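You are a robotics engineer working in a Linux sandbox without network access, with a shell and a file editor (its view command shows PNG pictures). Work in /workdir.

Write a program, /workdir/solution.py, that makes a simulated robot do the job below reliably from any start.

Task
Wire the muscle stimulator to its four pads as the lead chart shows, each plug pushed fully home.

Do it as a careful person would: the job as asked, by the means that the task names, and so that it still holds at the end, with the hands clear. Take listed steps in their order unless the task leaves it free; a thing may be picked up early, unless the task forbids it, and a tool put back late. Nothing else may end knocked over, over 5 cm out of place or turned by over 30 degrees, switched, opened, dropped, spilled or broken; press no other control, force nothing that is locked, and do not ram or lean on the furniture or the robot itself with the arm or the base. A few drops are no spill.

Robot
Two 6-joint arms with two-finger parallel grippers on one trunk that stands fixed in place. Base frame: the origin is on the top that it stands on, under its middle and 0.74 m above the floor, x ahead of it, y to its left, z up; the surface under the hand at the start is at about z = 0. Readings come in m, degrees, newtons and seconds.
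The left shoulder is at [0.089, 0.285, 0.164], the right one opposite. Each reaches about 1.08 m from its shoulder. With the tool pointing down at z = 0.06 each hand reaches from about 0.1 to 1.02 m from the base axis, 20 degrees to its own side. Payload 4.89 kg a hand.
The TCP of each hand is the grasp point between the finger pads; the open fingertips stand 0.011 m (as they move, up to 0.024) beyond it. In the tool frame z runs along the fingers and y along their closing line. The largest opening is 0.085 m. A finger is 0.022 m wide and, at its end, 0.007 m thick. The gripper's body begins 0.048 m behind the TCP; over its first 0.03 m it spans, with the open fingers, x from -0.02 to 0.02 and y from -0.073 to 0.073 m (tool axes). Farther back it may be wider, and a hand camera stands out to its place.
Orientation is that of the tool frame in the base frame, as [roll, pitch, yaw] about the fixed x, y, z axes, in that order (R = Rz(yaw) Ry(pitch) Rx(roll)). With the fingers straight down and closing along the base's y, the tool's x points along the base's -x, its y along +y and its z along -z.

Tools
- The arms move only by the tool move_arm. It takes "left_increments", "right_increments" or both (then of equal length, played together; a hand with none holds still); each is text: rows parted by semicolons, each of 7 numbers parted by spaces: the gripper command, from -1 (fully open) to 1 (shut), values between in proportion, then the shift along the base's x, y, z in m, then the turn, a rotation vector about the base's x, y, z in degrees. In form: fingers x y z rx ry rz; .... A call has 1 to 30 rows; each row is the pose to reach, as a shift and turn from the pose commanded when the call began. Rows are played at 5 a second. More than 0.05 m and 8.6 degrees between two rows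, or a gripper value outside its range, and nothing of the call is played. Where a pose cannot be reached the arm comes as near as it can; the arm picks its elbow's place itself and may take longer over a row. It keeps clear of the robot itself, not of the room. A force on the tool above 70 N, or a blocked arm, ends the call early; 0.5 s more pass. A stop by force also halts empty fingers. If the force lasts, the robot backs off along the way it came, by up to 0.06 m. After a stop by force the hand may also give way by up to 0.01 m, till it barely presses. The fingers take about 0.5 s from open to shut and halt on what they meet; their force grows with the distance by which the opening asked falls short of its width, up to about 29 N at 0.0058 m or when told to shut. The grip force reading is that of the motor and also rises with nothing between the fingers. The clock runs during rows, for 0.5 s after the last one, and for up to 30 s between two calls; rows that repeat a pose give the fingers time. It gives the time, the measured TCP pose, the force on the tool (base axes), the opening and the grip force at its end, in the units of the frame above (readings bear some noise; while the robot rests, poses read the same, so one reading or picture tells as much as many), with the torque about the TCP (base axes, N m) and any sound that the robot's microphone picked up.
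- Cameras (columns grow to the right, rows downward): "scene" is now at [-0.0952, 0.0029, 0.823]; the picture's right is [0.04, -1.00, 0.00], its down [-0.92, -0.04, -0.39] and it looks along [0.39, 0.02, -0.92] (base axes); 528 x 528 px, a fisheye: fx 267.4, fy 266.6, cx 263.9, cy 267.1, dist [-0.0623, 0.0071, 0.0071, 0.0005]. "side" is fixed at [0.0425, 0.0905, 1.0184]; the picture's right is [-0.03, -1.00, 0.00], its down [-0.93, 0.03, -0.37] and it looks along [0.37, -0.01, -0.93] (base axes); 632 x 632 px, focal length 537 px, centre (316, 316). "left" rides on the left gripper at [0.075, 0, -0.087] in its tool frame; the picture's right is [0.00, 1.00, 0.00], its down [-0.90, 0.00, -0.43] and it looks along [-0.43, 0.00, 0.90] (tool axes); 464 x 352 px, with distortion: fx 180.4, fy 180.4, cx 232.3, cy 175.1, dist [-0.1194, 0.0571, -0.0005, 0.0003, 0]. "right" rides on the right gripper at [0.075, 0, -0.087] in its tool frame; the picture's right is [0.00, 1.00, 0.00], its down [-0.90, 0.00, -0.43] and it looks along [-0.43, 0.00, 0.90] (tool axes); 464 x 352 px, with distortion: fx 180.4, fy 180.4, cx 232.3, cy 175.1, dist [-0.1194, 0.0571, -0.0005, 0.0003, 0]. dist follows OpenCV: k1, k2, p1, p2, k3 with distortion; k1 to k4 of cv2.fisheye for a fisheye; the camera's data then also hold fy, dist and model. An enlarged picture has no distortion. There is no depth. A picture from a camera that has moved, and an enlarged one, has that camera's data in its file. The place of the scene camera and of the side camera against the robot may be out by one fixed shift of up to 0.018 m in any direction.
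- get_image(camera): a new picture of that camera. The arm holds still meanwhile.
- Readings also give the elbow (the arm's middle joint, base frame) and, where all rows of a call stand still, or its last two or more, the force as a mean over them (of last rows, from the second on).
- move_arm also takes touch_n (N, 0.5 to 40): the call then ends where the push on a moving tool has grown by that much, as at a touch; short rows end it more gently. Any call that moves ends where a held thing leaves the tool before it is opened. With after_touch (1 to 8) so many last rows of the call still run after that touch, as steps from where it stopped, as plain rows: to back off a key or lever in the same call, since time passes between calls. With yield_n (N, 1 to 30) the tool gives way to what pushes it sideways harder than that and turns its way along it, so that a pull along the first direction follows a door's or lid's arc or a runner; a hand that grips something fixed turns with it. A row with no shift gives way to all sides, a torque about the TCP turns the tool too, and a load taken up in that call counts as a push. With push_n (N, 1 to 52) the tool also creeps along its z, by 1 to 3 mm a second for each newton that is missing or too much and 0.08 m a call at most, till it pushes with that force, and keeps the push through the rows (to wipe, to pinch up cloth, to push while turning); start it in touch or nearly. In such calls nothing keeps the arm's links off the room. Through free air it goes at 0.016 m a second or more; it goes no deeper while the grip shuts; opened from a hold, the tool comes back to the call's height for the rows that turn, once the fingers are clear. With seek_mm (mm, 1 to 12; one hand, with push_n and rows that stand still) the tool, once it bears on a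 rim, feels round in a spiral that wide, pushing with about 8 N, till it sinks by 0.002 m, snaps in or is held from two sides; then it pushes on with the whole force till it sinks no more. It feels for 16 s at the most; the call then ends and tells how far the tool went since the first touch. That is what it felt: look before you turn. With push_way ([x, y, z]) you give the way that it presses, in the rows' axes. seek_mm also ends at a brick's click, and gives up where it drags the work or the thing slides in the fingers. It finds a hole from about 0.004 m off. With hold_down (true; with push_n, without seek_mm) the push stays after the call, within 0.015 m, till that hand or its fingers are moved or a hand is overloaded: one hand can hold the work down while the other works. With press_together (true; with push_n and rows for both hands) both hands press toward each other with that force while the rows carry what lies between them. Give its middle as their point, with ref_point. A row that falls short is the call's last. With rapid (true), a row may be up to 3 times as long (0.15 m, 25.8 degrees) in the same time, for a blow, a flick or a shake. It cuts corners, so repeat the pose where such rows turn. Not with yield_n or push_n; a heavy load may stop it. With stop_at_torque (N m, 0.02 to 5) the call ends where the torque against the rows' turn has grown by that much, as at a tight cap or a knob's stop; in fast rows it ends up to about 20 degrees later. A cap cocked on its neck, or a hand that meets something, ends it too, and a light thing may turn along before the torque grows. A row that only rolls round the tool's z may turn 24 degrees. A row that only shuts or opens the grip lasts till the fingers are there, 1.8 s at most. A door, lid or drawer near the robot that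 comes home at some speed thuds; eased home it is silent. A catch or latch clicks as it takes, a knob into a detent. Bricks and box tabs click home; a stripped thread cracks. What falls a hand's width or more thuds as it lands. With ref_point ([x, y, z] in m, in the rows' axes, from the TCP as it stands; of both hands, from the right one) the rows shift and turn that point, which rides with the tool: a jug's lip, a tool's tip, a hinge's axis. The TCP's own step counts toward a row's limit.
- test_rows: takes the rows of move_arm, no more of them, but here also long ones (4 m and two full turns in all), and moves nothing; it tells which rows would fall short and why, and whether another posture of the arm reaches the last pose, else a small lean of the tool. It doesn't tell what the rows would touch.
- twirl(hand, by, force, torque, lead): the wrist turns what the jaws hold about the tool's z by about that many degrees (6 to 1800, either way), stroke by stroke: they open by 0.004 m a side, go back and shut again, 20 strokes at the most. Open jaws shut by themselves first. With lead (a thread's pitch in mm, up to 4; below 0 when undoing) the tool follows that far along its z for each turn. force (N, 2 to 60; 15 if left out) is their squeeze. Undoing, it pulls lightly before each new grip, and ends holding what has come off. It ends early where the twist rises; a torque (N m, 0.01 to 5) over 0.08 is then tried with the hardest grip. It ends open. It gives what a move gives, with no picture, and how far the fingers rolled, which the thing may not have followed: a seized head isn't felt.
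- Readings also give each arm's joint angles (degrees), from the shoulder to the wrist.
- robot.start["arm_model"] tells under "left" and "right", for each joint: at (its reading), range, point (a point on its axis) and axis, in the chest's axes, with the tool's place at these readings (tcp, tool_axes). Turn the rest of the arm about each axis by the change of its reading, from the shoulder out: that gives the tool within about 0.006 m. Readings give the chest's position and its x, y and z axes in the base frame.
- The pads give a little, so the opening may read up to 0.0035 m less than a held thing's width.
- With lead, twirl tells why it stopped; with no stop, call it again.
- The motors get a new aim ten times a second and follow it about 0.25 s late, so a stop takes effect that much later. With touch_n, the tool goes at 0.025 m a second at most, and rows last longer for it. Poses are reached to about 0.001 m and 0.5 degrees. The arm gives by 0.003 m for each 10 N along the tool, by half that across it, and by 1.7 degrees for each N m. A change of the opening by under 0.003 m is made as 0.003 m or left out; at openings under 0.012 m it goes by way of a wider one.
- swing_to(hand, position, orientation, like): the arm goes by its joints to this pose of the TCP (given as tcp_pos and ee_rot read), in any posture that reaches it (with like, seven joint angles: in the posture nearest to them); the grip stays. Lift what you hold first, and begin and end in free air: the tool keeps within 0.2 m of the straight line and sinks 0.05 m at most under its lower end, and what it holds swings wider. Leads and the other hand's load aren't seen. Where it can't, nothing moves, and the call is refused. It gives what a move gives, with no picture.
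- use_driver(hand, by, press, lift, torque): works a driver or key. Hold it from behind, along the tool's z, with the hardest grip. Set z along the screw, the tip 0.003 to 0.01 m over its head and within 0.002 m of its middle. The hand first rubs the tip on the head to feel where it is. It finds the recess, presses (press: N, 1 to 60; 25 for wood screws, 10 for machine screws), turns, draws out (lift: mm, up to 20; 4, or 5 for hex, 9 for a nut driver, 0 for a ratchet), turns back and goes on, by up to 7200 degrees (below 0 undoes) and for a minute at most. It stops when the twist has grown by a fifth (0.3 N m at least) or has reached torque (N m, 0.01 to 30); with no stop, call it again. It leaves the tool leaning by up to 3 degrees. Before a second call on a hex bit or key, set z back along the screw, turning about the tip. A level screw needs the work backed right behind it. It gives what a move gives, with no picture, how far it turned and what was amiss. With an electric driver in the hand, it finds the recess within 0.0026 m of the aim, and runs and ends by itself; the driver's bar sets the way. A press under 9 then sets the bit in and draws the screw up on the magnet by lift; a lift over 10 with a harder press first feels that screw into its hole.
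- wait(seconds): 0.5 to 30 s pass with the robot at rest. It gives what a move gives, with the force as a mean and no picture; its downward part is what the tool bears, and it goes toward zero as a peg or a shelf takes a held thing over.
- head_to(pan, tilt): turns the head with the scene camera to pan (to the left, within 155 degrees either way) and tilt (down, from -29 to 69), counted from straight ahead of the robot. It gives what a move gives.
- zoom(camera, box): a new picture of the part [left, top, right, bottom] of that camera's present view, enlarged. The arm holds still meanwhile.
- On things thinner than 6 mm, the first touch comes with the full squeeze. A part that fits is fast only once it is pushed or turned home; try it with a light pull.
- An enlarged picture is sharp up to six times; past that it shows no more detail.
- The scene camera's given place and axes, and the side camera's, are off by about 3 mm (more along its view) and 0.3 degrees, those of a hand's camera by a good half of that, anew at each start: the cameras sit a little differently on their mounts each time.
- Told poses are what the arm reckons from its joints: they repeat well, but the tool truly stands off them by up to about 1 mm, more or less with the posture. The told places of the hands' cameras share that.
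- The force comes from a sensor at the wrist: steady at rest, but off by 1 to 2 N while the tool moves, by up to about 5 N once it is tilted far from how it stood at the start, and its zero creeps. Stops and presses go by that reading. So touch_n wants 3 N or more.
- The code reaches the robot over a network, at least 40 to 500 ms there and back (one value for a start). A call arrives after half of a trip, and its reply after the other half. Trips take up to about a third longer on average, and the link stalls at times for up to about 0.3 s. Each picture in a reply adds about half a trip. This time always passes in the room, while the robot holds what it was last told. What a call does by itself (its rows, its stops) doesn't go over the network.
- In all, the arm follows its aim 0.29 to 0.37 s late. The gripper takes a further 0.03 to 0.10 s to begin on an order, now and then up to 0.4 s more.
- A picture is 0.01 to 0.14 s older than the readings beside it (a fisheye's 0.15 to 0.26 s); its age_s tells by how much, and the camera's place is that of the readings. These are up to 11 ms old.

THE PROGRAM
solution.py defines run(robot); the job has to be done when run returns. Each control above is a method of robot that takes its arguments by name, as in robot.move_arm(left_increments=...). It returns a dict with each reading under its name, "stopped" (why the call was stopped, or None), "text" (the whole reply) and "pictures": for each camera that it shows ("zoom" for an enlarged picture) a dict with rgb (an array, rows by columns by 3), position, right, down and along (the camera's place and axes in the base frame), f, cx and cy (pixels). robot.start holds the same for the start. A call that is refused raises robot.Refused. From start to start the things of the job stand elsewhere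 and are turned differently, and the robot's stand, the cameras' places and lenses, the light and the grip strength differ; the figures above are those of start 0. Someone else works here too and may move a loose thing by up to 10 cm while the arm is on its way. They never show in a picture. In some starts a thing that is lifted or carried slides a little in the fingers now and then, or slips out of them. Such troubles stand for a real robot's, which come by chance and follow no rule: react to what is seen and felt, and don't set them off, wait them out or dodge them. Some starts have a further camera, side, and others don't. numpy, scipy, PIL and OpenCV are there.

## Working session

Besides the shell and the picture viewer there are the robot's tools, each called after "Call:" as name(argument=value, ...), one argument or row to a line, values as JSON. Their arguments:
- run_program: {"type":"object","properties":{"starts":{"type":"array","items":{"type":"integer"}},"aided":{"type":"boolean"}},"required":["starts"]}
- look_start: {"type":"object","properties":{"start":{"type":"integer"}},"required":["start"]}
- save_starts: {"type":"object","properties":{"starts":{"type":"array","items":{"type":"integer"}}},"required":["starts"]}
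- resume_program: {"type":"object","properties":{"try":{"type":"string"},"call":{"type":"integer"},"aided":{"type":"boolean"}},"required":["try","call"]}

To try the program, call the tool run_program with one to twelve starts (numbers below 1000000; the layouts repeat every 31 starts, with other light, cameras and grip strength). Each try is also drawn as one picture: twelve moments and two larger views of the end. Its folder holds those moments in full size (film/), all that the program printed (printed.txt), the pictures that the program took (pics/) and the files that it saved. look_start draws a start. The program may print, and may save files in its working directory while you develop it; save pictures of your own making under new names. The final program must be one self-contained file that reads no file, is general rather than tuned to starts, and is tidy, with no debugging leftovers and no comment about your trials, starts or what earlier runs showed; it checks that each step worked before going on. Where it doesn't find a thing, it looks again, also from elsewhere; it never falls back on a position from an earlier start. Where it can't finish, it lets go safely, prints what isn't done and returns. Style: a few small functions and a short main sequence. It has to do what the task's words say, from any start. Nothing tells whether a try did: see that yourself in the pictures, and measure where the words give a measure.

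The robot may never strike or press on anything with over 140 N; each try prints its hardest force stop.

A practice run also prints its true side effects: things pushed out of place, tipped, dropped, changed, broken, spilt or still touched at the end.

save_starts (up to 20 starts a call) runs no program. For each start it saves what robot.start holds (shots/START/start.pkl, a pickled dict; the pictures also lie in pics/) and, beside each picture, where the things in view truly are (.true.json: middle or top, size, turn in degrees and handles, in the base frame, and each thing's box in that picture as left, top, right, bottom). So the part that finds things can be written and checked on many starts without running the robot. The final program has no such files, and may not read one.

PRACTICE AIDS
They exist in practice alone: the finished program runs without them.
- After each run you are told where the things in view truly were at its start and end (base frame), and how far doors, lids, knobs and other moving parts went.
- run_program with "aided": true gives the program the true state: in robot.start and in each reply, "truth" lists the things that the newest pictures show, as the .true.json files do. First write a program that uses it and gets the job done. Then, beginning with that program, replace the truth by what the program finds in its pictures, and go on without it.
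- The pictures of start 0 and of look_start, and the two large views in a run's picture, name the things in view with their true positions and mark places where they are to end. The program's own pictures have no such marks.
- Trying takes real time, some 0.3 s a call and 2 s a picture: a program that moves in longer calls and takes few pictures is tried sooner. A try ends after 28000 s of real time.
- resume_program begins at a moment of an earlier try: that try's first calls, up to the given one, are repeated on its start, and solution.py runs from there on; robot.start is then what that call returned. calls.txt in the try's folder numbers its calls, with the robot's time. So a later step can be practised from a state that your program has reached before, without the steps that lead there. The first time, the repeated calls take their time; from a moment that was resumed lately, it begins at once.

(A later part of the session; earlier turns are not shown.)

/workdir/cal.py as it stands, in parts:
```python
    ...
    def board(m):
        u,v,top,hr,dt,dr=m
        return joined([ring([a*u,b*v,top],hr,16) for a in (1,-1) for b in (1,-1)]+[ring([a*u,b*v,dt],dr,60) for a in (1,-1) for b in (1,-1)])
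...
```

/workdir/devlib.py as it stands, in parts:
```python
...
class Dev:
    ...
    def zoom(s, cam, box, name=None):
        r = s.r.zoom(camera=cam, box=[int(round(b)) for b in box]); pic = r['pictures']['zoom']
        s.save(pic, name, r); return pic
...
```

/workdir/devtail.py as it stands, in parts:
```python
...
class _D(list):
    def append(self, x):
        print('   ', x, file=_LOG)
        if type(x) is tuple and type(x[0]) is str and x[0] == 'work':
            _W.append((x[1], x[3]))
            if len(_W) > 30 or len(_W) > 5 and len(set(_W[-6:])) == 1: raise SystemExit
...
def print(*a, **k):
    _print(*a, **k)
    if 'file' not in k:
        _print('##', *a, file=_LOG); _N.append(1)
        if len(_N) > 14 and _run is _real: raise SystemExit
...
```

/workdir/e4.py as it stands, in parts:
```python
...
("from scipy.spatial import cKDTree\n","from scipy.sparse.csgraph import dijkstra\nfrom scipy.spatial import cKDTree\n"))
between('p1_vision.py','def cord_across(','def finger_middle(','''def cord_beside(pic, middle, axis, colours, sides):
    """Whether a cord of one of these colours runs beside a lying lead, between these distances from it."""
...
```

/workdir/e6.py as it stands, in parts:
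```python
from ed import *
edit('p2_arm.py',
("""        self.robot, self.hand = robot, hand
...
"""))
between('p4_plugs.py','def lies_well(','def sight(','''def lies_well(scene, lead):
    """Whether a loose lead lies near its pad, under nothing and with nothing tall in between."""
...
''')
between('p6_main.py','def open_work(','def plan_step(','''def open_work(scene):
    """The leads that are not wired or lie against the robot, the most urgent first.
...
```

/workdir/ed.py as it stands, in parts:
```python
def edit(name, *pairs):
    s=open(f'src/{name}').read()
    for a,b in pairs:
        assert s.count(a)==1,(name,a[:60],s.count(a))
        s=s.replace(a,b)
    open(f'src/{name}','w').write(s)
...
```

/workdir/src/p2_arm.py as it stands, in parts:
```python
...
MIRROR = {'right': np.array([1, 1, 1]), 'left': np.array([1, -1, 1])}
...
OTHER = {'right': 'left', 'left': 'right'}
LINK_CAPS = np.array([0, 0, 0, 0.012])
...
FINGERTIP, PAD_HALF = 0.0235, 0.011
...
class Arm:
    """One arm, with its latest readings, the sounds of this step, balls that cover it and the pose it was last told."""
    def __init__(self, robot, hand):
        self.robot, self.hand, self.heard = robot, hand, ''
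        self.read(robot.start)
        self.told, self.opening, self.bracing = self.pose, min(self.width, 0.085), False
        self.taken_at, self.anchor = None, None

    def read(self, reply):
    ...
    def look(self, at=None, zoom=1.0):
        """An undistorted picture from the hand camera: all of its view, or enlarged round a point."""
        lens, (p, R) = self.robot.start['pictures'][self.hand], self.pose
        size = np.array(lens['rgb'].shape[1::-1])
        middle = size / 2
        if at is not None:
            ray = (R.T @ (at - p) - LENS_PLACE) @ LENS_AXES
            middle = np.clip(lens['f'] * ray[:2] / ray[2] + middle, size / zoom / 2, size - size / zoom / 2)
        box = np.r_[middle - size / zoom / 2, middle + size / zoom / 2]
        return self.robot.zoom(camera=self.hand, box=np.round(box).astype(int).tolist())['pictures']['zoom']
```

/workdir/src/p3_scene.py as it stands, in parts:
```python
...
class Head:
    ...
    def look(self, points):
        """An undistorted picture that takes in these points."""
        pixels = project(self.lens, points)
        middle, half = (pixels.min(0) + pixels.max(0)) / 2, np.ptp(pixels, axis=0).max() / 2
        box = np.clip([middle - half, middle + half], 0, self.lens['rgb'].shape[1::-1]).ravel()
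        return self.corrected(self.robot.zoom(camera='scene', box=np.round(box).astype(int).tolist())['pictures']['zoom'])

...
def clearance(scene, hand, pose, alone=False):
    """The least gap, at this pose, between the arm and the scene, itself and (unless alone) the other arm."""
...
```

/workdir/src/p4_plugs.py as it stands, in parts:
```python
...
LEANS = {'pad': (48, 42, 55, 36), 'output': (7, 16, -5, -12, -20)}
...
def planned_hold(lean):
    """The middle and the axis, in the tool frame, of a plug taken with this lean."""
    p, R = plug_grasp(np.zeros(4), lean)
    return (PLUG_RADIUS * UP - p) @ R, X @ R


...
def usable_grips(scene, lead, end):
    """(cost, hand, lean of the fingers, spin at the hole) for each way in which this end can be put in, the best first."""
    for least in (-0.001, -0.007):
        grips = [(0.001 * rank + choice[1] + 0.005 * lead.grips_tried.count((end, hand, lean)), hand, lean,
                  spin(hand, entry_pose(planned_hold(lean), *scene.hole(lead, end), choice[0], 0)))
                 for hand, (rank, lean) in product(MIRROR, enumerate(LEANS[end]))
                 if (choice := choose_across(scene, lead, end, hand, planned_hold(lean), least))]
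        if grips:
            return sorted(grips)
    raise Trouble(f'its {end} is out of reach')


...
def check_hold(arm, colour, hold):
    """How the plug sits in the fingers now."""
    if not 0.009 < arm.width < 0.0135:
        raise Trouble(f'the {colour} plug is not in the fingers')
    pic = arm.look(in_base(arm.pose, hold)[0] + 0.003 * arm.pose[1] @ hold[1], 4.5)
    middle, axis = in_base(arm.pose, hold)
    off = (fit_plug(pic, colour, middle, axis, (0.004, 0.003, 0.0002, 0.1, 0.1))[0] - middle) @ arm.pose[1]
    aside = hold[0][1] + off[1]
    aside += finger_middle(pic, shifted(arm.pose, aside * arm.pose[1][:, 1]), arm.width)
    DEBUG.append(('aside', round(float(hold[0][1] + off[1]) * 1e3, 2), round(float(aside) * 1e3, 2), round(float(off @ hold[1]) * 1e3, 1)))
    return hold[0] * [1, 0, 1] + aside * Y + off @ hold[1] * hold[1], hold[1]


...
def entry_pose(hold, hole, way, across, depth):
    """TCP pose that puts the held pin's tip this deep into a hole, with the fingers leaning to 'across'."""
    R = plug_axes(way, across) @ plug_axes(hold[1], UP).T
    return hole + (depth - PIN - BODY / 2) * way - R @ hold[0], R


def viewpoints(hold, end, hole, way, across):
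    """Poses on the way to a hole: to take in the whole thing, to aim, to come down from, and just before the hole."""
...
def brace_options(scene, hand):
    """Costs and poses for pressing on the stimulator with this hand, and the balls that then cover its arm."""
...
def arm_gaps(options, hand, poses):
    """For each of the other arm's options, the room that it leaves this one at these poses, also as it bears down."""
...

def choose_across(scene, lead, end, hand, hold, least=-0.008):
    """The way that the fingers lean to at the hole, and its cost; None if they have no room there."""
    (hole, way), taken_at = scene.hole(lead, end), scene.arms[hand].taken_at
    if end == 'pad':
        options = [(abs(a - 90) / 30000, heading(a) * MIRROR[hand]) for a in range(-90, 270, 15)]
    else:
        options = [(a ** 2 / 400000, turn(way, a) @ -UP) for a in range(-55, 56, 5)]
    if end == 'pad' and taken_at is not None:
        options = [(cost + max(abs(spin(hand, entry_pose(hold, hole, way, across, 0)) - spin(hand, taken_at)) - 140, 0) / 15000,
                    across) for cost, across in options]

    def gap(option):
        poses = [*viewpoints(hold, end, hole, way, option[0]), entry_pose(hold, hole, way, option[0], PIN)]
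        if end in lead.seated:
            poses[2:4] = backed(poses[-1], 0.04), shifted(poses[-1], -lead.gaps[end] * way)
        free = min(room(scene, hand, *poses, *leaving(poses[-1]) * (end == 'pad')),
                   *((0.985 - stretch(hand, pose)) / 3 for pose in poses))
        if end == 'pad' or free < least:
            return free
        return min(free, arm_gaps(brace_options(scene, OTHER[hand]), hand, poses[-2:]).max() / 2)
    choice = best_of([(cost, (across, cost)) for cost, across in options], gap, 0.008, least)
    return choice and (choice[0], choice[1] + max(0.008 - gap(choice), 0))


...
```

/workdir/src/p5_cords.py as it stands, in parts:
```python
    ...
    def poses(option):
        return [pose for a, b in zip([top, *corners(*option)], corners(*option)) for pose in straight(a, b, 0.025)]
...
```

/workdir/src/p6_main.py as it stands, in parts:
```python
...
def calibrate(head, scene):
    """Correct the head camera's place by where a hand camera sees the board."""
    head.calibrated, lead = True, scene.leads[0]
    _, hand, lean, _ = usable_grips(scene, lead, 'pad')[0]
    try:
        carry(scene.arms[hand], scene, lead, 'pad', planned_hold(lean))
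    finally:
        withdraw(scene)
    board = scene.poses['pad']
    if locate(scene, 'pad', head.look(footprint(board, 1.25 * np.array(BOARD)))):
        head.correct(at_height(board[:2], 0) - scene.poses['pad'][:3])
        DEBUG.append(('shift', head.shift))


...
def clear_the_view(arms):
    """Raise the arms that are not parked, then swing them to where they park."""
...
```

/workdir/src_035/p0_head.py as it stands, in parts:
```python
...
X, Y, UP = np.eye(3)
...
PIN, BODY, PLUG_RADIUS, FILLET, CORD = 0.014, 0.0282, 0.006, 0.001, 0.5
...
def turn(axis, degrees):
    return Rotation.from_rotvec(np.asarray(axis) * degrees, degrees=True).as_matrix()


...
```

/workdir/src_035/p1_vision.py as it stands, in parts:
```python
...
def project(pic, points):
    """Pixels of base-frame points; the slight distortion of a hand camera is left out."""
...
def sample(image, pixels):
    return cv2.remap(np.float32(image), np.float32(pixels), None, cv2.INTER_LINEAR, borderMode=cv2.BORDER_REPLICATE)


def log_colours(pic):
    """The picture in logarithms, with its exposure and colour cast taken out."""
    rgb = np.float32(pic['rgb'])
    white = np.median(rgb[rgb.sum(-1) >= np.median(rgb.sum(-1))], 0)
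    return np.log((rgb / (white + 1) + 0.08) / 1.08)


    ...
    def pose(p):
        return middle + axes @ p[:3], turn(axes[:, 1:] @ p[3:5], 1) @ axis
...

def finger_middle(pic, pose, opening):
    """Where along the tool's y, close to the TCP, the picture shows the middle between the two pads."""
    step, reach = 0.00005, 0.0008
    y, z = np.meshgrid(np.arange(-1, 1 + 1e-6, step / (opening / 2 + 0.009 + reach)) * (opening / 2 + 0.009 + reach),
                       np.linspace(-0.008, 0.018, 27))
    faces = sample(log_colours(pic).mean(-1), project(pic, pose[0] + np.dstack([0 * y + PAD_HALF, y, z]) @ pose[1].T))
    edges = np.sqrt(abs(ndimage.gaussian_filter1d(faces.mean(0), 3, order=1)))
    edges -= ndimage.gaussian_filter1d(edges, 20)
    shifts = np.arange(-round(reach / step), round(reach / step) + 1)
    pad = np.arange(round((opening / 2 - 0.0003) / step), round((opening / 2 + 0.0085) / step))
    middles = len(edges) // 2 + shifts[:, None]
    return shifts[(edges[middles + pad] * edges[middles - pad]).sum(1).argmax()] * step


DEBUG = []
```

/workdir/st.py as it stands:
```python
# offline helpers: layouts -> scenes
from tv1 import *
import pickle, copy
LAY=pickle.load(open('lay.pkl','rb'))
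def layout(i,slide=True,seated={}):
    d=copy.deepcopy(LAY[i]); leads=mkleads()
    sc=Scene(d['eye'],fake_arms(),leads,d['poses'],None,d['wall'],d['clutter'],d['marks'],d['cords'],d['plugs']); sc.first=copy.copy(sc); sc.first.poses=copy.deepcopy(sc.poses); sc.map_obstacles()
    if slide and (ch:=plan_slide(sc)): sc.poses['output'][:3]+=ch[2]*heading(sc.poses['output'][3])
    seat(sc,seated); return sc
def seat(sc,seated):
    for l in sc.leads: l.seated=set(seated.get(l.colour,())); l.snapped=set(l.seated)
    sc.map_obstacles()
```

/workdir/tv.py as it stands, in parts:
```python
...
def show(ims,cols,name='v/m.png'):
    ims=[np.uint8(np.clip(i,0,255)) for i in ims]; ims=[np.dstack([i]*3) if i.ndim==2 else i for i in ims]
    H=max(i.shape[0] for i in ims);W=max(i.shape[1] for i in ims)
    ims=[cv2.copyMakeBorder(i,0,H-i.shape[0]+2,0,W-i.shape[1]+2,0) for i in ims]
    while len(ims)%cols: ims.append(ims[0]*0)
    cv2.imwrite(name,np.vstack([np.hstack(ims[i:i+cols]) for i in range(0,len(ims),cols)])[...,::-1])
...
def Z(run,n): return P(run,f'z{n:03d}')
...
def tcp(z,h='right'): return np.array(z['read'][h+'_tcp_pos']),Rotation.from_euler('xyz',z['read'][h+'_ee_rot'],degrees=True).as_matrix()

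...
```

View /workdir/v/m.png

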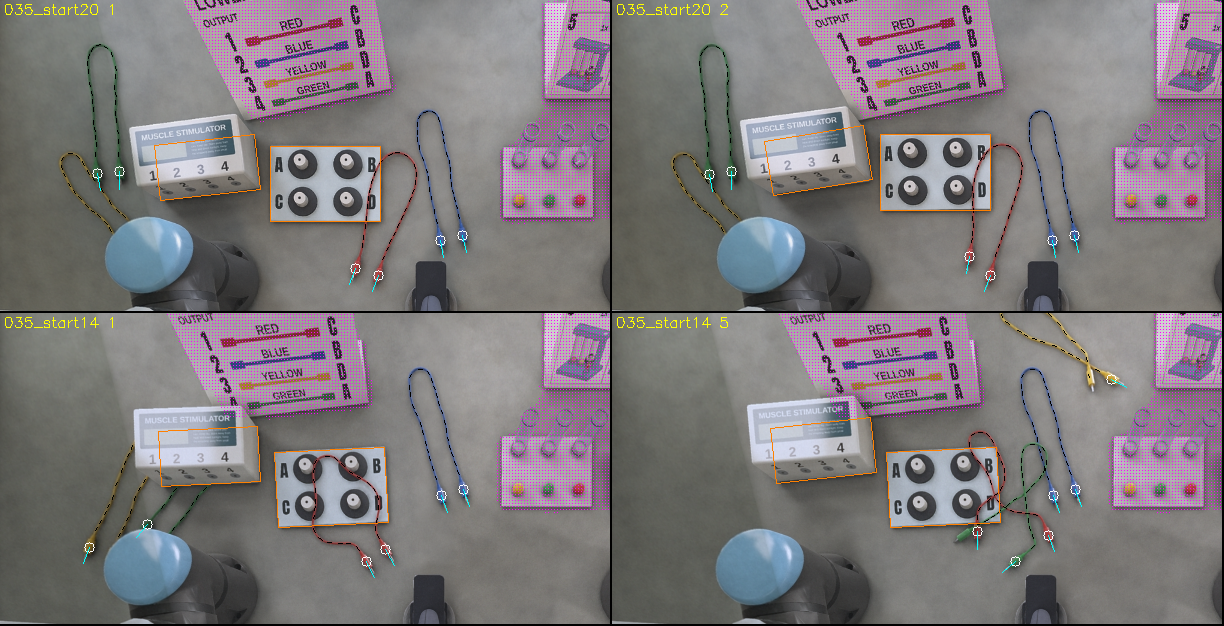

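```bash
cd /workdir && cat > q.py <<'EOF'
from st import *
import st, tv
for cap in (0.012,0.0):
  LINK_CAPS[3]=cap
  for sl in (0,-0.012):
    sc=layout(20); l=sc.leads[1]; sc.poses['output'][0]+=sl
    seat(sc,{m.colour:('pad','output') for m in sc.leads if m is not l}|{l.colour:('pad',)})
    hole,way=sc.hole(l,'output'); print(cap,sl,sc.poses['output'],[len(brace_options(sc,h)) for h in MIRROR])
    for hand in MIRROR:
      for lean in LEANS['output'][2:]:
        best=[]
        for a in range(-55,56,5):
            ac=turn(way,a)@-UP; hold=planned_hold(lean); poses=[*viewpoints(hold,'output',hole,way,ac),entry_pose(hold,hole,way,ac,PIN)]
            c=[clearance(sc,hand,p) for p in poses]; b=arm_gaps(brace_options(sc,OTHER[hand]),hand,poses[-2:]).max()/2
            best.append((min(min(c),b),a,round(min(c)*1e3,1),round(b*1e3,1),int(np.argmin(c))))
        b=max(best,key=lambda t:t[0]); print('  ',hand,lean,b[1:])
EOF
python q.py
```

```text
0.012 0 [0.3 0.4 0.  6. ] [19, 244]
   right -5 (45, np.float64(-7.6), np.float64(2.1), 1)
   right -12 (30, np.float64(-23.5), np.float64(-18.6), 4)
   right -20 (25, np.float64(-12.6), np.float64(2.0), 4)
   left -5 (55, np.float64(-27.7), np.float64(1.7), 3)
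   left -12 (50, np.float64(-13.8), np.float64(-23.1), 0)
   left -20 (-55, np.float64(-14.2), np.float64(6.6), 4)
0.012 -0.012 [0.3 0.4 0.  6. ] [17, 265]
   right -5 (50, np.float64(-8.5), np.float64(-19.3), 4)
   right -12 (45, np.float64(-18.5), np.float64(4.1), 4)
   right -20 (25, np.float64(-12.4), np.float64(0.2), 4)
   left -5 (55, np.float64(-64.5), np.float64(4.1), 3)
   left -12 (50, np.float64(-12.9), np.float64(-23.1), 0)
   left -20 (10, np.float64(-4.8), np.float64(4.8), 2)
0.0 0 [0.3 0.4 0.  6. ] [19, 247]
   right -5 (45, np.float64(-6.9), np.float64(2.1), 3)
   right -12 (40, np.float64(-15.8), np.float64(5.5), 4)
   right -20 (25, np.float64(-6.9), np.float64(2.0), 4)
   left -5 (55, np.float64(-27.7), np.float64(1.7), 3)
   left -12 (50, np.float64(-13.8), np.float64(-23.1), 0)
   left -20 (-55, np.float64(-14.2), np.float64(6.6), 4)
0.0 -0.012 [0.3 0.4 0.  6. ] [17, 266]
   right -5 (55, np.float64(-12.9), np.float64(-16.7), 3)
   right -12 (35, np.float64(-8.9), np.float64(-10.0), 4)
   right -20 (25, np.float64(-6.9), np.float64(0.2), 4)
   left -5 (55, np.float64(-64.5), np.float64(4.1), 3)
   left -12 (50, np.float64(-12.9), np.float64(-23.1), 0)
   left -20 (10, np.float64(-4.8), np.float64(4.8), 2)
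```

```bash
cd /workdir && cat > q.py <<'EOF'
from ed import *
edit('p4_plugs.py',("for least in (-0.001, -0.007):","for least in (-0.001, -0.007, -0.014):"),("hand, hold, least=-0.008):","hand, hold, least=-0.015):"))
EOF
python q.py; cat > t14.py <<'EOF'

def trial(robot):
    arms = {h: Arm(robot, h) for h in MIRROR}
    clear_the_view(arms)
    for arm in arms.values():
        arm.look(arm.pose[0], 3)
EOF
./build.sh t14.py; for r in 035_start4 035_start12 035_start14 035_start20; do echo $r; grep -B2 "'aside'" runs/$r/log.txt | grep -E "aside|look<" | sed -E 's/.* (left|right) real.*/\1/; s/.*aside., //' | paste - - | awk '{printf "%s %s%s  ", $1,$2,$3} END {print ""}'; done
```

```text
035_start4
right 1.85,1.95,  right 1.03,1.08,  right 1.18,1.13,  right 1.76,1.71,  right 2.02,2.42,  right 0.97,1.32,  right 2.16,2.06,  right 1.58,1.38,  left 0.58,0.53,  left 0.26,0.11,  right 1.36,1.31,  right 1.9,1.85,  left 0.93,0.98,  left -0.65,-0.55,  right 1.18,1.13,  right 1.7,1.65,  
035_start12
right -0.34,-0.49,  right 0.74,0.79,  left -4.26,-4.16,  left -2.4,-2.25,  left -3.53,-3.48,  left -2.58,-2.48,  right -0.19,-0.19,  right 0.58,0.68,  left -4.33,-4.23,  left -4.72,-4.32,  left -5.07,-4.67,  left -2.95,-3.05,  left -3.79,-3.74,  left -2.28,-2.18,  left -4.21,-4.16,  left -2.17,-2.07,  
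035_start14
right 0.73,0.93,  right 1.16,1.11,  left 0.74,0.79,  left 1.47,1.42,  left 0.11,0.01,  left 1.33,1.28,  right 1.09,1.04,  right 1.99,1.99,  right 0.69,0.94,  right 1.26,1.46,  left 0.54,0.54,  left 1.8,1.7,  left 0.18,0.13,  left 0.59,0.54,  left 0.62,0.62,  left 1.73,1.68,  
035_start20
right 0.51,0.66,  right -0.35,0.05,  left 0.78,1.03,  left -0.38,-0.33,  left 1.08,1.08,  left 1.97,1.92,  right 0.38,0.43,  right 0.52,0.67,  right -0.57,-0.57,  right -1.12,-1.22,  right 0.37,0.42,  right 0.22,0.12,  right -0.32,-0.32,  right -0.63,-0.63,  
```

Call:
run_program(
  starts=[4,12,14,20,0,3,7,9,11,13,15,16],
  aided=true,
)

```text
start 4: the program ran to its end; ended at 17 s after 7 calls; force stops 0; side effects: none; picture: runs/038_start4/film.png
truly, at the start (base frame, m): red lead middle [0.443, 0.045, 0.002]; red plug middle [0.308, 0.108, 0.006], turned -75.0 degrees; red plug middle [0.321, 0.063, 0.006], turned -75.0 degrees; blue lead middle [0.268, -0.032, 0.002]; blue plug middle [0.124, 0.005, 0.006], turned -96.0 degrees; blue plug middle [0.119, -0.041, 0.006], turned -96.0 degrees; yellow lead middle [0.252, 0.603, 0.002]; yellow plug middle [0.125, 0.641, 0.006], turned -122.0 degrees; yellow plug middle [0.101, 0.602, 0.006], turned -122.0 degrees; green lead middle [0.349, 0.539, 0.003]; green plug middle [0.247, 0.505, 0.006], turned -111.0 degrees; green plug middle [0.231, 0.463, 0.006], turned -111.0 degrees; lead chart middle [0.586, 0.17, 0.089], turned -94.0 degrees; clear tube middle [0.345, -0.225, 0.064], turned 180.0 degrees; pad board middle [0.179, 0.223, 0.014], turned -94.0 degrees; muscle stimulator middle [0.366, 0.416, 0.037], turned -80.0 degrees
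truly, at the end (base frame, m): red lead middle [0.443, 0.045, 0.002]; red plug middle [0.308, 0.108, 0.006], turned -75.0 degrees; red plug middle [0.321, 0.063, 0.006], turned -75.0 degrees; blue lead middle [0.268, -0.032, 0.002]; blue plug middle [0.124, 0.005, 0.006], turned -96.0 degrees; blue plug middle [0.119, -0.041, 0.006], turned -96.0 degrees; yellow lead middle [0.252, 0.603, 0.002]; yellow plug middle [0.125, 0.641, 0.006], turned -122.0 degrees; yellow plug middle [0.101, 0.602, 0.006], turned -122.0 degrees; green lead middle [0.349, 0.539, 0.003]; green plug middle [0.247, 0.505, 0.006], turned -111.0 degrees; green plug middle [0.231, 0.463, 0.006], turned -111.0 degrees

start 12: the program ran to its end; ended at 15 s after 7 calls; force stops 0; side effects: none; picture: runs/038_start12/film.png
truly, at the start (base frame, m): red lead middle [0.328, 0.017, 0.002]; red plug middle [0.182, 0.048, 0.006], turned -93.0 degrees; red plug middle [0.18, 0.002, 0.006], turned -93.0 degrees; blue lead middle [0.494, -0.032, 0.002]; blue plug middle [0.345, -0.026, 0.006], turned -83.0 degrees; blue plug middle [0.351, -0.072, 0.006], turned -83.0 degrees; yellow lead middle [0.397, 0.786, 0.002]; yellow plug middle [0.251, 0.755, 0.006], turned -69.0 degrees; yellow plug middle [0.267, 0.712, 0.006], turned -69.0 degrees; green lead middle [0.372, 0.631, 0.002]; green plug middle [0.224, 0.647, 0.006], turned -87.0 degrees; green plug middle [0.226, 0.601, 0.006], turned -87.0 degrees; lead chart middle [0.594, 0.167, 0.089], turned -90.0 degrees; pad board middle [0.322, 0.209, 0.014], turned -95.0 degrees; clear tube middle [0.345, -0.175, 0.064], turned 180.0 degrees; clear tube middle [0.345, -0.235, 0.064], turned 180.0 degrees
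truly, at the end (base frame, m): red lead middle [0.328, 0.017, 0.002]; red plug middle [0.182, 0.048, 0.006], turned -93.0 degrees; red plug middle [0.18, 0.002, 0.006], turned -93.0 degrees; blue lead middle [0.494, -0.032, 0.002]; blue plug middle [0.345, -0.026, 0.006], turned -83.0 degrees; blue plug middle [0.351, -0.072, 0.006], turned -83.0 degrees; yellow lead middle [0.397, 0.786, 0.002]; yellow plug middle [0.251, 0.755, 0.006], turned -69.0 degrees; yellow plug middle [0.267, 0.712, 0.006], turned -69.0 degrees; green lead middle [0.372, 0.631, 0.002]; green plug middle [0.224, 0.647, 0.006], turned -87.0 degrees; green plug middle [0.226, 0.601, 0.006], turned -87.0 degrees

start 14: the program ran to its end; ended at 14 s after 6 calls; force stops 0; side effects: none; picture: runs/038_start14/film.png
truly, at the start (base frame, m): red lead middle [0.239, 0.173, 0.013]; red plug middle [0.121, 0.124, 0.006], turned -58.0 degrees; red plug middle [0.146, 0.085, 0.006], turned -58.0 degrees; blue lead middle [0.401, -0.006, 0.002]; blue plug middle [0.253, -0.025, 0.006], turned -74.0 degrees; blue plug middle [0.266, -0.069, 0.006], turned -74.0 degrees; yellow lead middle [0.278, 0.602, 0.002]; yellow plug middle [0.151, 0.68, 0.006], turned -113.0 degrees; yellow plug middle [0.133, 0.637, 0.006], turned -113.0 degrees; green lead middle [0.289, 0.464, 0.002]; green plug middle [0.185, 0.571, 0.006], turned -127.0 degrees; green plug middle [0.158, 0.535, 0.006], turned -127.0 degrees; lead chart middle [0.487, 0.278, 0.089], turned -83.0 degrees; clear tube middle [0.345, -0.175, 0.064], turned 180.0 degrees; pad board middle [0.272, 0.195, 0.014], turned -87.0 degrees; muscle stimulator middle [0.332, 0.441, 0.038], turned -88.0 degrees
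truly, at the end (base frame, m): red lead middle [0.239, 0.173, 0.013]; red plug middle [0.121, 0.124, 0.006], turned -58.0 degrees; red plug middle [0.146, 0.085, 0.006], turned -58.0 degrees; blue lead middle [0.401, -0.006, 0.002]; blue plug middle [0.253, -0.025, 0.006], turned -74.0 degrees; blue plug middle [0.266, -0.069, 0.006], turned -74.0 degrees; yellow lead middle [0.278, 0.602, 0.002]; yellow plug middle [0.151, 0.68, 0.006], turned -113.0 degrees; yellow plug middle [0.133, 0.637, 0.006], turned -113.0 degrees; green lead middle [0.289, 0.464, 0.002]; green plug middle [0.185, 0.571, 0.006], turned -127.0 degrees

start 20: the program ran to its end; ended at 17 s after 7 calls; force stops 0; side effects: none; picture: runs/038_start20/film.png
truly, at the start (base frame, m): red lead middle [0.214, 0.085, 0.006]; red plug middle [0.081, 0.15, 0.006], turned -108.0 degrees; red plug middle [0.067, 0.106, 0.006], turned -108.0 degrees; blue lead middle [0.287, -0.014, 0.002]; blue plug middle [0.138, -0.02, 0.006], turned -79.0 degrees; blue plug middle [0.147, -0.065, 0.006], turned -79.0 degrees; yellow lead middle [0.218, 0.663, 0.002]; yellow plug middle [0.088, 0.613, 0.006], turned -76.0 degrees; yellow plug middle [0.099, 0.568, 0.006], turned -76.0 degrees; green lead middle [0.42, 0.653, 0.002]; green plug middle [0.271, 0.664, 0.006], turned -86.0 degrees; green plug middle [0.275, 0.619, 0.006], turned -86.0 degrees; lead chart middle [0.473, 0.238, 0.089], turned -78.0 degrees; pad board middle [0.253, 0.209, 0.014], turned -90.0 degrees; clear tube middle [0.295, -0.175, 0.064], turned 180.0 degrees; clear tube middle [0.295, -0.235, 0.064], turned 180.0 degrees
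truly, at the end (base frame, m): red lead middle [0.214, 0.085, 0.006]; red plug middle [0.081, 0.15, 0.006], turned -108.0 degrees; red plug middle [0.067, 0.106, 0.006], turned -108.0 degrees; blue lead middle [0.287, -0.014, 0.002]; blue plug middle [0.138, -0.02, 0.006], turned -79.0 degrees; blue plug middle [0.147, -0.065, 0.006], turned -79.0 degrees; yellow lead middle [0.218, 0.663, 0.002]; yellow plug middle [0.088, 0.613, 0.006], turned -76.0 degrees; yellow plug middle [0.099, 0.568, 0.006], turned -76.0 degrees; green lead middle [0.42, 0.653, 0.002]; green plug middle [0.271, 0.664, 0.006], turned -86.0 degrees; green plug middle [0.275, 0.619, 0.006], turned -86.0 degrees

start 0: the program ran to its end; ended at 15 s after 6 calls; force stops 0; side effects: none; picture: runs/038_start0/film.png
truly, at the start (base frame, m): red lead middle [0.336, -0.224, 0.004]; red plug middle [0.204, -0.156, 0.006], turned -102.0 degrees; red plug middle [0.191, -0.2, 0.006], turned -96.0 degrees; blue lead middle [0.369, -0.201, 0.003]; blue plug middle [0.235, -0.242, 0.006], turned -51.0 degrees; blue plug middle [0.243, -0.296, 0.006], turned -70.0 degrees; yellow lead middle [0.317, 0.358, 0.002]; yellow plug middle [0.168, 0.355, 0.006], turned -79.0 degrees; yellow plug middle [0.177, 0.309, 0.006], turned -79.0 degrees; green lead middle [0.437, 0.442, 0.003]; green plug middle [0.29, 0.415, 0.006], turned -70.0 degrees; green plug middle [0.307, 0.37, 0.006], turned -73.0 degrees; lead chart middle [0.585, -0.091, 0.089], turned -85.0 degrees; muscle stimulator middle [0.37, 0.195, 0.037], turned -82.0 degrees; leaflet middle [0.881, -0.23, 0.133], turned 90.0 degrees
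truly, at the end (base frame, m): red lead middle [0.336, -0.224, 0.004]; red plug middle [0.204, -0.156, 0.006], turned -102.0 degrees; red plug middle [0.191, -0.2, 0.006], turned -96.0 degrees; blue lead middle [0.369, -0.201, 0.003]; blue plug middle [0.235, -0.242, 0.006], turned -51.0 degrees; blue plug middle [0.243, -0.296, 0.006], turned -70.0 degrees; yellow lead middle [0.317, 0.358, 0.002]; yellow plug middle [0.168, 0.355, 0.006], turned -79.0 degrees; yellow plug middle [0.177, 0.309, 0.006], turned -79.0 degrees; green lead middle [0.437, 0.442, 0.003]; green plug middle [0.29, 0.415, 0.006], turned -70.0 degrees; green plug middle [0.307, 0.37, 0.006], turned -73.0 degrees

start 3: the program ran to its end; ended at 16 s after 6 calls; force stops 0; side effects: none; picture: runs/038_start3/film.png
truly, at the start (base frame, m): red lead middle [0.331, -0.249, 0.002]; red plug middle [0.205, -0.191, 0.006], turned -122.0 degrees; red plug middle [0.18, -0.23, 0.006], turned -122.0 degrees; blue lead middle [0.474, -0.312, 0.002]; blue plug middle [0.327, -0.29, 0.006], turned -90.0 degrees; blue plug middle [0.327, -0.336, 0.006], turned -90.0 degrees; yellow lead middle [0.38, 0.563, 0.002]; yellow plug middle [0.234, 0.531, 0.006], turned -69.0 degrees; yellow plug middle [0.251, 0.488, 0.006], turned -69.0 degrees; green lead middle [0.242, 0.353, 0.002]; green plug middle [0.138, 0.245, 0.006], turned -53.0 degrees; lead chart middle [0.622, 0.042, 0.089], turned -86.0 degrees; muscle stimulator middle [0.382, 0.198, 0.037], turned -96.0 degrees
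truly, at the end (base frame, m): red lead middle [0.331, -0.249, 0.002]; red plug middle [0.205, -0.191, 0.006], turned -122.0 degrees; red plug middle [0.18, -0.23, 0.006], turned -122.0 degrees; blue lead middle [0.474, -0.312, 0.002]; blue plug middle [0.327, -0.29, 0.006], turned -90.0 degrees; blue plug middle [0.327, -0.336, 0.006], turned -90.0 degrees; yellow lead middle [0.38, 0.563, 0.002]; yellow plug middle [0.234, 0.531, 0.006], turned -69.0 degrees; yellow plug middle [0.251, 0.488, 0.006], turned -69.0 degrees; green lead middle [0.242, 0.353, 0.002]; green plug middle [0.111, 0.281, 0.006], turned -53.0 degrees; green plug middle [0.138, 0.245, 0.006], turned -53.0 degrees

start 7: the program ran to its end; ended at 18 s after 7 calls; force stops 0; side effects: none; picture: runs/038_start7/film.png
truly, at the start (base frame, m): red lead middle [0.465, 0.011, 0.002]; red plug middle [0.356, 0.012, 0.006], turned -73.0 degrees; red plug middle [0.37, -0.031, 0.006], turned -73.0 degrees; blue lead middle [0.293, -0.109, 0.002]; blue plug middle [0.166, -0.046, 0.006], turned -121.0 degrees; blue plug middle [0.143, -0.086, 0.006], turned -121.0 degrees; yellow lead middle [0.289, 0.583, 0.002]; yellow plug middle [0.168, 0.57, 0.006], turned -111.0 degrees; yellow plug middle [0.152, 0.527, 0.006], turned -111.0 degrees; green lead middle [0.455, 0.596, 0.002]; green plug middle [0.308, 0.573, 0.006], turned -73.0 degrees; green plug middle [0.321, 0.53, 0.006], turned -73.0 degrees; lead chart middle [0.575, 0.093, 0.089], turned -89.0 degrees; clear tube middle [0.345, -0.225, 0.064], turned 180.0 degrees; pad board middle [0.229, 0.149, 0.014], turned -94.0 degrees; clear tube middle [0.345, -0.285, 0.064], turned 180.0 degrees
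truly, at the end (base frame, m): red lead middle [0.465, 0.011, 0.002]; red plug middle [0.356, 0.012, 0.006], turned -73.0 degrees; red plug middle [0.37, -0.031, 0.006], turned -73.0 degrees; blue lead middle [0.293, -0.109, 0.002]; blue plug middle [0.166, -0.046, 0.006], turned -121.0 degrees; blue plug middle [0.143, -0.086, 0.006], turned -121.0 degrees; yellow lead middle [0.289, 0.583, 0.002]; yellow plug middle [0.168, 0.57, 0.006], turned -111.0 degrees; yellow plug middle [0.152, 0.527, 0.006], turned -111.0 degrees; green lead middle [0.455, 0.596, 0.002]; green plug middle [0.308, 0.573, 0.006], turned -73.0 degrees; green plug middle [0.321, 0.53, 0.006], turned -73.0 degrees

start 9: the program ran to its end; ended at 15 s after 6 calls; force stops 0; side effects: none; picture: runs/038_start9/film.png
truly, at the start (base frame, m): red lead middle [0.369, -0.166, 0.002]; red plug middle [0.222, -0.19, 0.006], turned -72.0 degrees; red plug middle [0.236, -0.233, 0.006], turned -72.0 degrees; blue lead middle [0.509, -0.287, 0.002]; blue plug middle [0.361, -0.322, 0.006], turned -55.0 degrees; blue plug middle [0.387, -0.36, 0.006], turned -55.0 degrees; yellow lead middle [0.479, 0.534, 0.002]; yellow plug middle [0.33, 0.535, 0.006], turned -82.0 degrees; yellow plug middle [0.337, 0.49, 0.006], turned -82.0 degrees; green lead middle [0.316, 0.348, 0.002]; green plug middle [0.169, 0.339, 0.006], turned -83.0 degrees; green plug middle [0.175, 0.294, 0.006], turned -83.0 degrees; lead chart middle [0.62, -0.047, 0.089], turned -88.0 degrees; pad board middle [0.265, -0.033, 0.014], turned -95.0 degrees; muscle stimulator middle [0.353, 0.219, 0.037], turned -85.0 degrees
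truly, at the end (base frame, m): red lead middle [0.369, -0.166, 0.002]; red plug middle [0.222, -0.19, 0.006], turned -72.0 degrees; red plug middle [0.236, -0.233, 0.006], turned -72.0 degrees; blue lead middle [0.509, -0.287, 0.002]; blue plug middle [0.361, -0.322, 0.006], turned -55.0 degrees; blue plug middle [0.387, -0.36, 0.006], turned -55.0 degrees; yellow lead middle [0.479, 0.534, 0.002]; yellow plug middle [0.33, 0.535, 0.006], turned -82.0 degrees; yellow plug middle [0.337, 0.49, 0.006], turned -82.0 degrees; green lead middle [0.316, 0.348, 0.002]; green plug middle [0.169, 0.339, 0.006], turned -83.0 degrees; green plug middle [0.175, 0.294, 0.006], turned -83.0 degrees

start 11: the program ran to its end; ended at 13 s after 6 calls; force stops 0; side effects: none; picture: runs/038_start11/film.png
truly, at the start (base frame, m): red lead middle [0.328, -0.045, 0.002]; red plug middle [0.185, -0.004, 0.006], turned -97.0 degrees; red plug middle [0.179, -0.05, 0.006], turned -97.0 degrees; blue lead middle [0.486, -0.162, 0.002]; blue plug middle [0.35, -0.1, 0.006], turned -106.0 degrees; blue plug middle [0.338, -0.144, 0.006], turned -106.0 degrees; yellow lead middle [0.453, 0.624, 0.002]; yellow plug middle [0.329, 0.707, 0.006], turned -115.0 degrees; yellow plug middle [0.309, 0.665, 0.006], turned -115.0 degrees; green lead middle [0.34, 0.429, 0.002]; green plug middle [0.2, 0.481, 0.006], turned -102.0 degrees; green plug middle [0.191, 0.437, 0.006], turned -102.0 degrees; lead chart middle [0.575, 0.189, 0.089], turned -85.0 degrees; muscle stimulator middle [0.336, 0.394, 0.038], turned -89.0 degrees; clear tube middle [0.345, -0.225, 0.064], turned 180.0 degrees; pad board middle [0.261, 0.154, 0.014], turned -94.0 degrees
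truly, at the end (base frame, m): red lead middle [0.328, -0.045, 0.002]; red plug middle [0.185, -0.004, 0.006], turned -97.0 degrees; red plug middle [0.179, -0.05, 0.006], turned -97.0 degrees; blue lead middle [0.486, -0.162, 0.002]; blue plug middle [0.35, -0.1, 0.006], turned -106.0 degrees; blue plug middle [0.338, -0.144, 0.006], turned -106.0 degrees; yellow lead middle [0.453, 0.624, 0.002]; yellow plug middle [0.329, 0.707, 0.006], turned -115.0 degrees; yellow plug middle [0.309, 0.665, 0.006], turned -115.0 degrees; green lead middle [0.34, 0.429, 0.002]; green plug middle [0.2, 0.481, 0.006], turned -102.0 degrees; green plug middle [0.191, 0.437, 0.006], turned -102.0 degrees

start 13: the program ran to its end; ended at 16 s after 6 calls; force stops 0; side effects: none; picture: runs/038_start13/film.png
truly, at the start (base frame, m): red lead middle [0.284, 0.053, 0.003]; red plug middle [0.151, 0.12, 0.006], turned -107.0 degrees; red plug middle [0.137, 0.075, 0.006], turned -107.0 degrees; blue lead middle [0.352, 0.022, 0.002]; blue plug middle [0.207, 0.057, 0.006], turned -95.0 degrees; blue plug middle [0.203, 0.011, 0.006], turned -95.0 degrees; yellow lead middle [0.257, 0.631, 0.004]; yellow plug middle [0.11, 0.643, 0.006], turned -105.0 degrees; green lead middle [0.407, 0.706, 0.002]; green plug middle [0.273, 0.64, 0.006], turned -55.0 degrees; green plug middle [0.299, 0.603, 0.006], turned -55.0 degrees; muscle stimulator middle [0.361, 0.46, 0.037], turned -87.0 degrees; lead chart middle [0.61, 0.289, 0.089], turned -92.0 degrees; pad board middle [0.285, 0.228, 0.014], turned -88.0 degrees; clear tube middle [0.345, -0.175, 0.064], turned 180.0 degrees; clear tube middle [0.345, -0.235, 0.064], turned 180.0 degrees
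truly, at the end (base frame, m): red lead middle [0.284, 0.053, 0.003]; red plug middle [0.151, 0.12, 0.006], turned -107.0 degrees; red plug middle [0.137, 0.075, 0.006], turned -107.0 degrees; blue lead middle [0.352, 0.022, 0.002]; blue plug middle [0.207, 0.057, 0.006], turned -95.0 degrees; blue plug middle [0.203, 0.011, 0.006], turned -95.0 degrees; yellow lead middle [0.257, 0.631, 0.004]; yellow plug middle [0.11, 0.643, 0.006], turned -105.0 degrees; green lead middle [0.407, 0.706, 0.002]; green plug middle [0.273, 0.64, 0.006], turned -55.0 degrees; green plug middle [0.299, 0.603, 0.006], turned -55.0 degrees

start 15: the program ran to its end; ended at 14 s after 6 calls; force stops 0; side effects: none; picture: runs/038_start15/film.png
truly, at the start (base frame, m): red lead middle [0.483, -0.08, 0.002]; red plug middle [0.36, 0.005, 0.006], turned -116.0 degrees; red plug middle [0.34, -0.036, 0.006], turned -116.0 degrees; blue lead middle [0.252, -0.068, 0.002]; blue plug middle [0.121, 0.003, 0.006], turned -110.0 degrees; blue plug middle [0.105, -0.04, 0.006], turned -110.0 degrees; yellow lead middle [0.381, 0.745, 0.002]; yellow plug middle [0.25, 0.674, 0.006], turned -53.0 degrees; yellow plug middle [0.278, 0.638, 0.006], turned -53.0 degrees; green lead middle [0.375, 0.57, 0.002]; green plug middle [0.228, 0.595, 0.006], turned -91.0 degrees; green plug middle [0.227, 0.55, 0.006], turned -91.0 degrees; muscle stimulator middle [0.362, 0.405, 0.037], turned -86.0 degrees; pad board middle [0.299, 0.154, 0.014], turned -91.0 degrees; clear tube middle [0.345, -0.225, 0.064], turned 180.0 degrees; lead chart middle [0.598, 0.264, 0.089], turned -86.0 degrees
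truly, at the end (base frame, m): red lead middle [0.483, -0.08, 0.002]; red plug middle [0.36, 0.005, 0.006], turned -116.0 degrees; red plug middle [0.34, -0.036, 0.006], turned -116.0 degrees; blue lead middle [0.252, -0.068, 0.002]; blue plug middle [0.121, 0.003, 0.006], turned -110.0 degrees; blue plug middle [0.105, -0.04, 0.006], turned -110.0 degrees; yellow lead middle [0.381, 0.745, 0.002]; yellow plug middle [0.25, 0.674, 0.006], turned -53.0 degrees; yellow plug middle [0.278, 0.638, 0.006], turned -53.0 degrees; green lead middle [0.375, 0.57, 0.002]; green plug middle [0.228, 0.595, 0.006], turned -91.0 degrees; green plug middle [0.227, 0.55, 0.006], turned -91.0 degrees

start 16: the program ran to its end; ended at 18 s after 7 calls; force stops 0; side effects: none; picture: runs/038_start16/film.png
truly, at the start (base frame, m): red lead middle [0.299, 0.023, 0.002]; red plug middle [0.147, 0.016, 0.006], turned -60.0 degrees; red plug middle [0.17, -0.024, 0.006], turned -60.0 degrees; blue lead middle [0.346, -0.136, 0.002]; blue plug middle [0.209, -0.106, 0.006], turned -109.0 degrees; blue plug middle [0.194, -0.15, 0.006], turned -109.0 degrees; yellow lead middle [0.286, 0.632, 0.002]; yellow plug middle [0.147, 0.576, 0.006], turned -59.0 degrees; yellow plug middle [0.171, 0.537, 0.006], turned -59.0 degrees; green lead middle [0.292, 0.54, 0.002]; green plug middle [0.154, 0.484, 0.006], turned -59.0 degrees; green plug middle [0.177, 0.445, 0.006], turned -59.0 degrees; lead chart middle [0.505, 0.253, 0.089], turned -102.0 degrees; leaflet middle [0.881, -0.03, 0.133], turned 90.0 degrees; clear tube middle [0.345, -0.225, 0.064], turned 180.0 degrees; muscle stimulator middle [0.328, 0.389, 0.037], turned -94.0 degrees
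truly, at the end (base frame, m): red lead middle [0.299, 0.023, 0.002]; red plug middle [0.147, 0.016, 0.006], turned -60.0 degrees; red plug middle [0.17, -0.024, 0.006], turned -60.0 degrees; blue lead middle [0.346, -0.136, 0.002]; blue plug middle [0.209, -0.106, 0.006], turned -109.0 degrees; blue plug middle [0.194, -0.15, 0.006], turned -109.0 degrees; yellow lead middle [0.286, 0.632, 0.002]; yellow plug middle [0.147, 0.576, 0.006], turned -59.0 degrees; yellow plug middle [0.171, 0.537, 0.006], turned -59.0 degrees; green lead middle [0.292, 0.54, 0.002]; green plug middle [0.154, 0.484, 0.006], turned -59.0 degrees; green plug middle [0.177, 0.445, 0.006], turned -59.0 degrees
```

```bash
cd /workdir && cat > q.py <<'EOF'
from tv import *
def fm(pic, pose, opening, reach):
    step = 0.00005
    half = opening / 2 + 0.009 + reach
    y, z = np.meshgrid(np.arange(-half, half + step / 2, step), np.linspace(-0.008, 0.018, 27))
    faces = sample(log_colours(pic).mean(-1), project(pic, pose[0] + np.dstack([0 * y + PAD_HALF, y, z]) @ pose[1].T))
    edges = np.sqrt(abs(ndimage.gaussian_filter1d(faces.mean(0), 3, order=1)))
    edges -= ndimage.gaussian_filter1d(edges, 20)
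    shifts = np.arange(-round(reach / step), round(reach / step) + 1)
    pad = np.arange(round((opening / 2 - 0.0003) / step), round((opening / 2 + 0.0085) / step))
    middles = len(edges) // 2 + shifts[:, None]
    s=(edges[middles + pad] * edges[middles - pad]).sum(1); k=s.argmax()
    return shifts[k] * step, s[k], s[abs(shifts-shifts[k])>15].max()
ims=[]
for i in [4, 12, 14, 20, 0, 3, 7, 9, 11, 13, 15, 16]:
    row=[]
    for n in (1,2):
        z=Z(f'038_start{i}',n); h=z['cam']; r=fm(z['pic'],tcp(z,h),z['read'][h+'_width'],0.007); row.append(f'{h} {r[0]*1e3:.2f} ({r[1]:.3f} {r[2]:.3f})')
        if i in (4,12,14,20): ims.append(cv2.resize(z['pic']['rgb'],None,fx=0.5,fy=0.5))
    print(i,row)
show(ims,4)
EOF
python q.py
```

```text
4 ['right 1.30 (0.590 0.295)', 'left 1.15 (0.631 0.279)']
12 ['right 0.20 (0.467 0.241)', 'left -3.50 (0.530 0.313)']
14 ['right 1.60 (0.566 0.290)', 'left 0.45 (0.564 0.227)']
20 ['right 0.35 (0.449 0.245)', 'left -0.05 (0.577 0.316)']
0 ['right -2.40 (0.430 0.226)', 'left 1.05 (0.580 0.235)']
3 ['right -0.10 (0.495 0.252)', 'left 0.25 (0.655 0.272)']
7 ['right -0.25 (0.405 0.243)', 'left -0.05 (0.633 0.292)']
9 ['right -0.15 (0.476 0.240)', 'left 1.05 (0.483 0.210)']
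11 ['right 1.50 (0.564 0.283)', 'left -1.65 (0.485 0.212)']
13 ['right 2.10 (0.509 0.256)', 'left 0.15 (0.699 0.305)']
15 ['right -0.50 (0.471 0.299)', 'left 0.20 (0.658 0.272)']
16 ['right 0.50 (0.391 0.310)', 'left -0.80 (0.738 0.312)']
```

View /workdir/v/m.png

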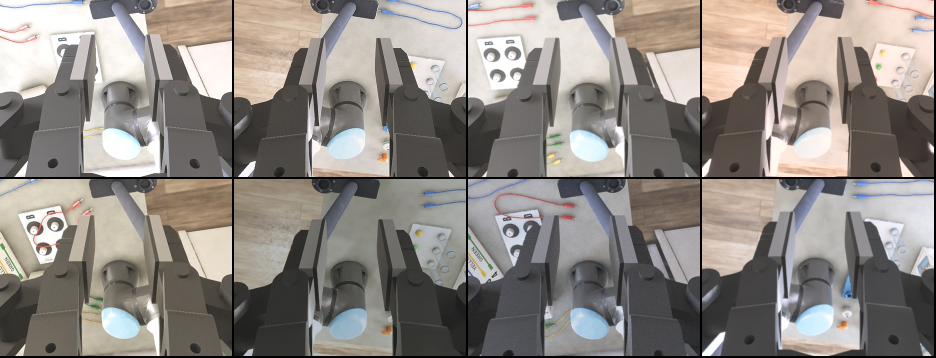

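```bash
cd /workdir && cat > q.py <<'EOF'
from ed import *
edit('p1_vision.py',
("""def finger_middle(pic, pose, opening):
    \"\"\"Where along the tool's y, close to the TCP, the picture shows the middle between the two pads.\"\"\"
    step, reach = 0.00005, 0.0008
    y, z = np.meshgrid(np.arange(-1, 1 + 1e-6, step / (opening / 2 + 0.009 + reach)) * (opening / 2 + 0.009 + reach),
                       np.linspace(-0.008, 0.018, 27))
""","""def finger_middle(pic, pose, opening, reach):
    \"\"\"Where along the tool's y, within this reach of the TCP, the picture shows the middle between the two pads.\"\"\"
    step = 0.00005
    half = round((opening / 2 + 0.009 + reach) / step)
    y, z = np.meshgrid(np.arange(-half, half + 1) * step, np.linspace(-0.008, 0.018, 27))
"""),
("    middles = len(edges) // 2 + shifts[:, None]\n","    middles = half + shifts[:, None]\n"))
edit('p2_arm.py',
("        self.taken_at, self.anchor = None, None\n","        self.taken_at, self.anchor, self.lens_shift = None, None, 0\n"),
("""        return self.robot.zoom(camera=self.hand, box=np.round(box).astype(int).tolist())['pictures']['zoom']
""","""        pic = self.robot.zoom(camera=self.hand, box=np.round(box).astype(int).tolist())['pictures']['zoom']
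        return dict(pic, position=pic['position'] + self.lens_shift * R[:, 1])
"""))
edit('p4_plugs.py',("arm.pose[1][:, 1]), arm.width)","arm.pose[1][:, 1]), arm.width, 0.0008)"))
edit('p6_main.py',
("""    \"\"\"Correct the head camera's place by where a hand camera sees the board.\"\"\"
""","""    \"\"\"Correct the hand cameras' places by the fingers, and the head camera's by where a hand camera sees the board.\"\"\"
    for arm in scene.arms.values():
        arm.lens_shift -= finger_middle(arm.look(arm.pose[0], 3), arm.pose, arm.width, 0.007)
        DEBUG.append(('lens', arm.lens_shift))
"""))
EOF
python q.py; ./build.sh; cat runs/034_start20/printed.txt | tail -3; ls runs/034_start20 | grep -v pkl; python sv.py 034_start20 99 2>&1 | tail -1; ./wk.sh 034_start20 | tail -4; ./wk.sh 035_start4 | tail -14; ls runs/034_start20/film
```

```text
green lead: there is no room to move it
no lead can be worked on
Not done: the green lead into output 4
calls.txt
film
film.png
log.txt
pics
printed.txt
solution.py
IndexError: list index out of range
21## no lead can be worked on
## green lead: there is no room to move it
22## no lead can be worked on
## Not done: the green lead into output 4
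4 (work, red, [], tug_cord, ([ 0.1815, 0.364 , 0. , 110. ]), ((0, 35), ([ 0.075 , -0.1062, 0.015 ])))
## red lead: the red lead is not where it was
5 (work, red, [], tug_cord, ([0.171 , 0.4855, 0. , 0. ]), ((180, 35), ([ 0.061 , -0.0344, 0.015 ])))
## red lead: there is no room for the hand
6 (work, red, [], tug_cord, ([0.1755, 0.484 , 0. , 0. ]), ((200, 35), ([ 0.06 , -0.0361, 0.015 ])))
7 (work, red, [], tug_cord, ([ 0.1725, 0.4825, 0. , 160. ]), ((20, 35), ([ 0.06 , -0.036, 0.015])))
## red lead: there is no room for the hand
8 (work, green, [pad, output], plug_in, ([ 0.294 , 0.2845, 0. , 130. ]), (pad, right, 48))
9 (work, green, [output], plug_in, ([ 0.2955, 0.316 , 0. , 170. ]), (output, right, -12))
10 (work, blue, [pad, output], plug_in, ([ 0.126 , 0.0055, 0. , 180. ]), (pad, left, 48))
11 (work, blue, [output], plug_in, ([ 0.1155, -0.044 , 0. , 220. ]), (output, right, 7))
12 (work, yellow, [pad, output], move_lead, ([ 0.36 , 0.5935, 0. , 60. ]), )
13 (work, yellow, [pad, output], plug_in, ([ 0.387, -0.005, 0. , 130. ]), (pad, left, 48))
14 (work, yellow, [output], plug_in, ([ 0.36 , -0.0785, 0. , 280. ]), (output, right, 7))
00_0s.png
01_38s.png
02_94s.png
03_145s.png
04_209s.png
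05_298s.png
06_453s.png
07_627s.png
08_817s.png
09_888s.png
10_996s.png
11_1039s.png
```

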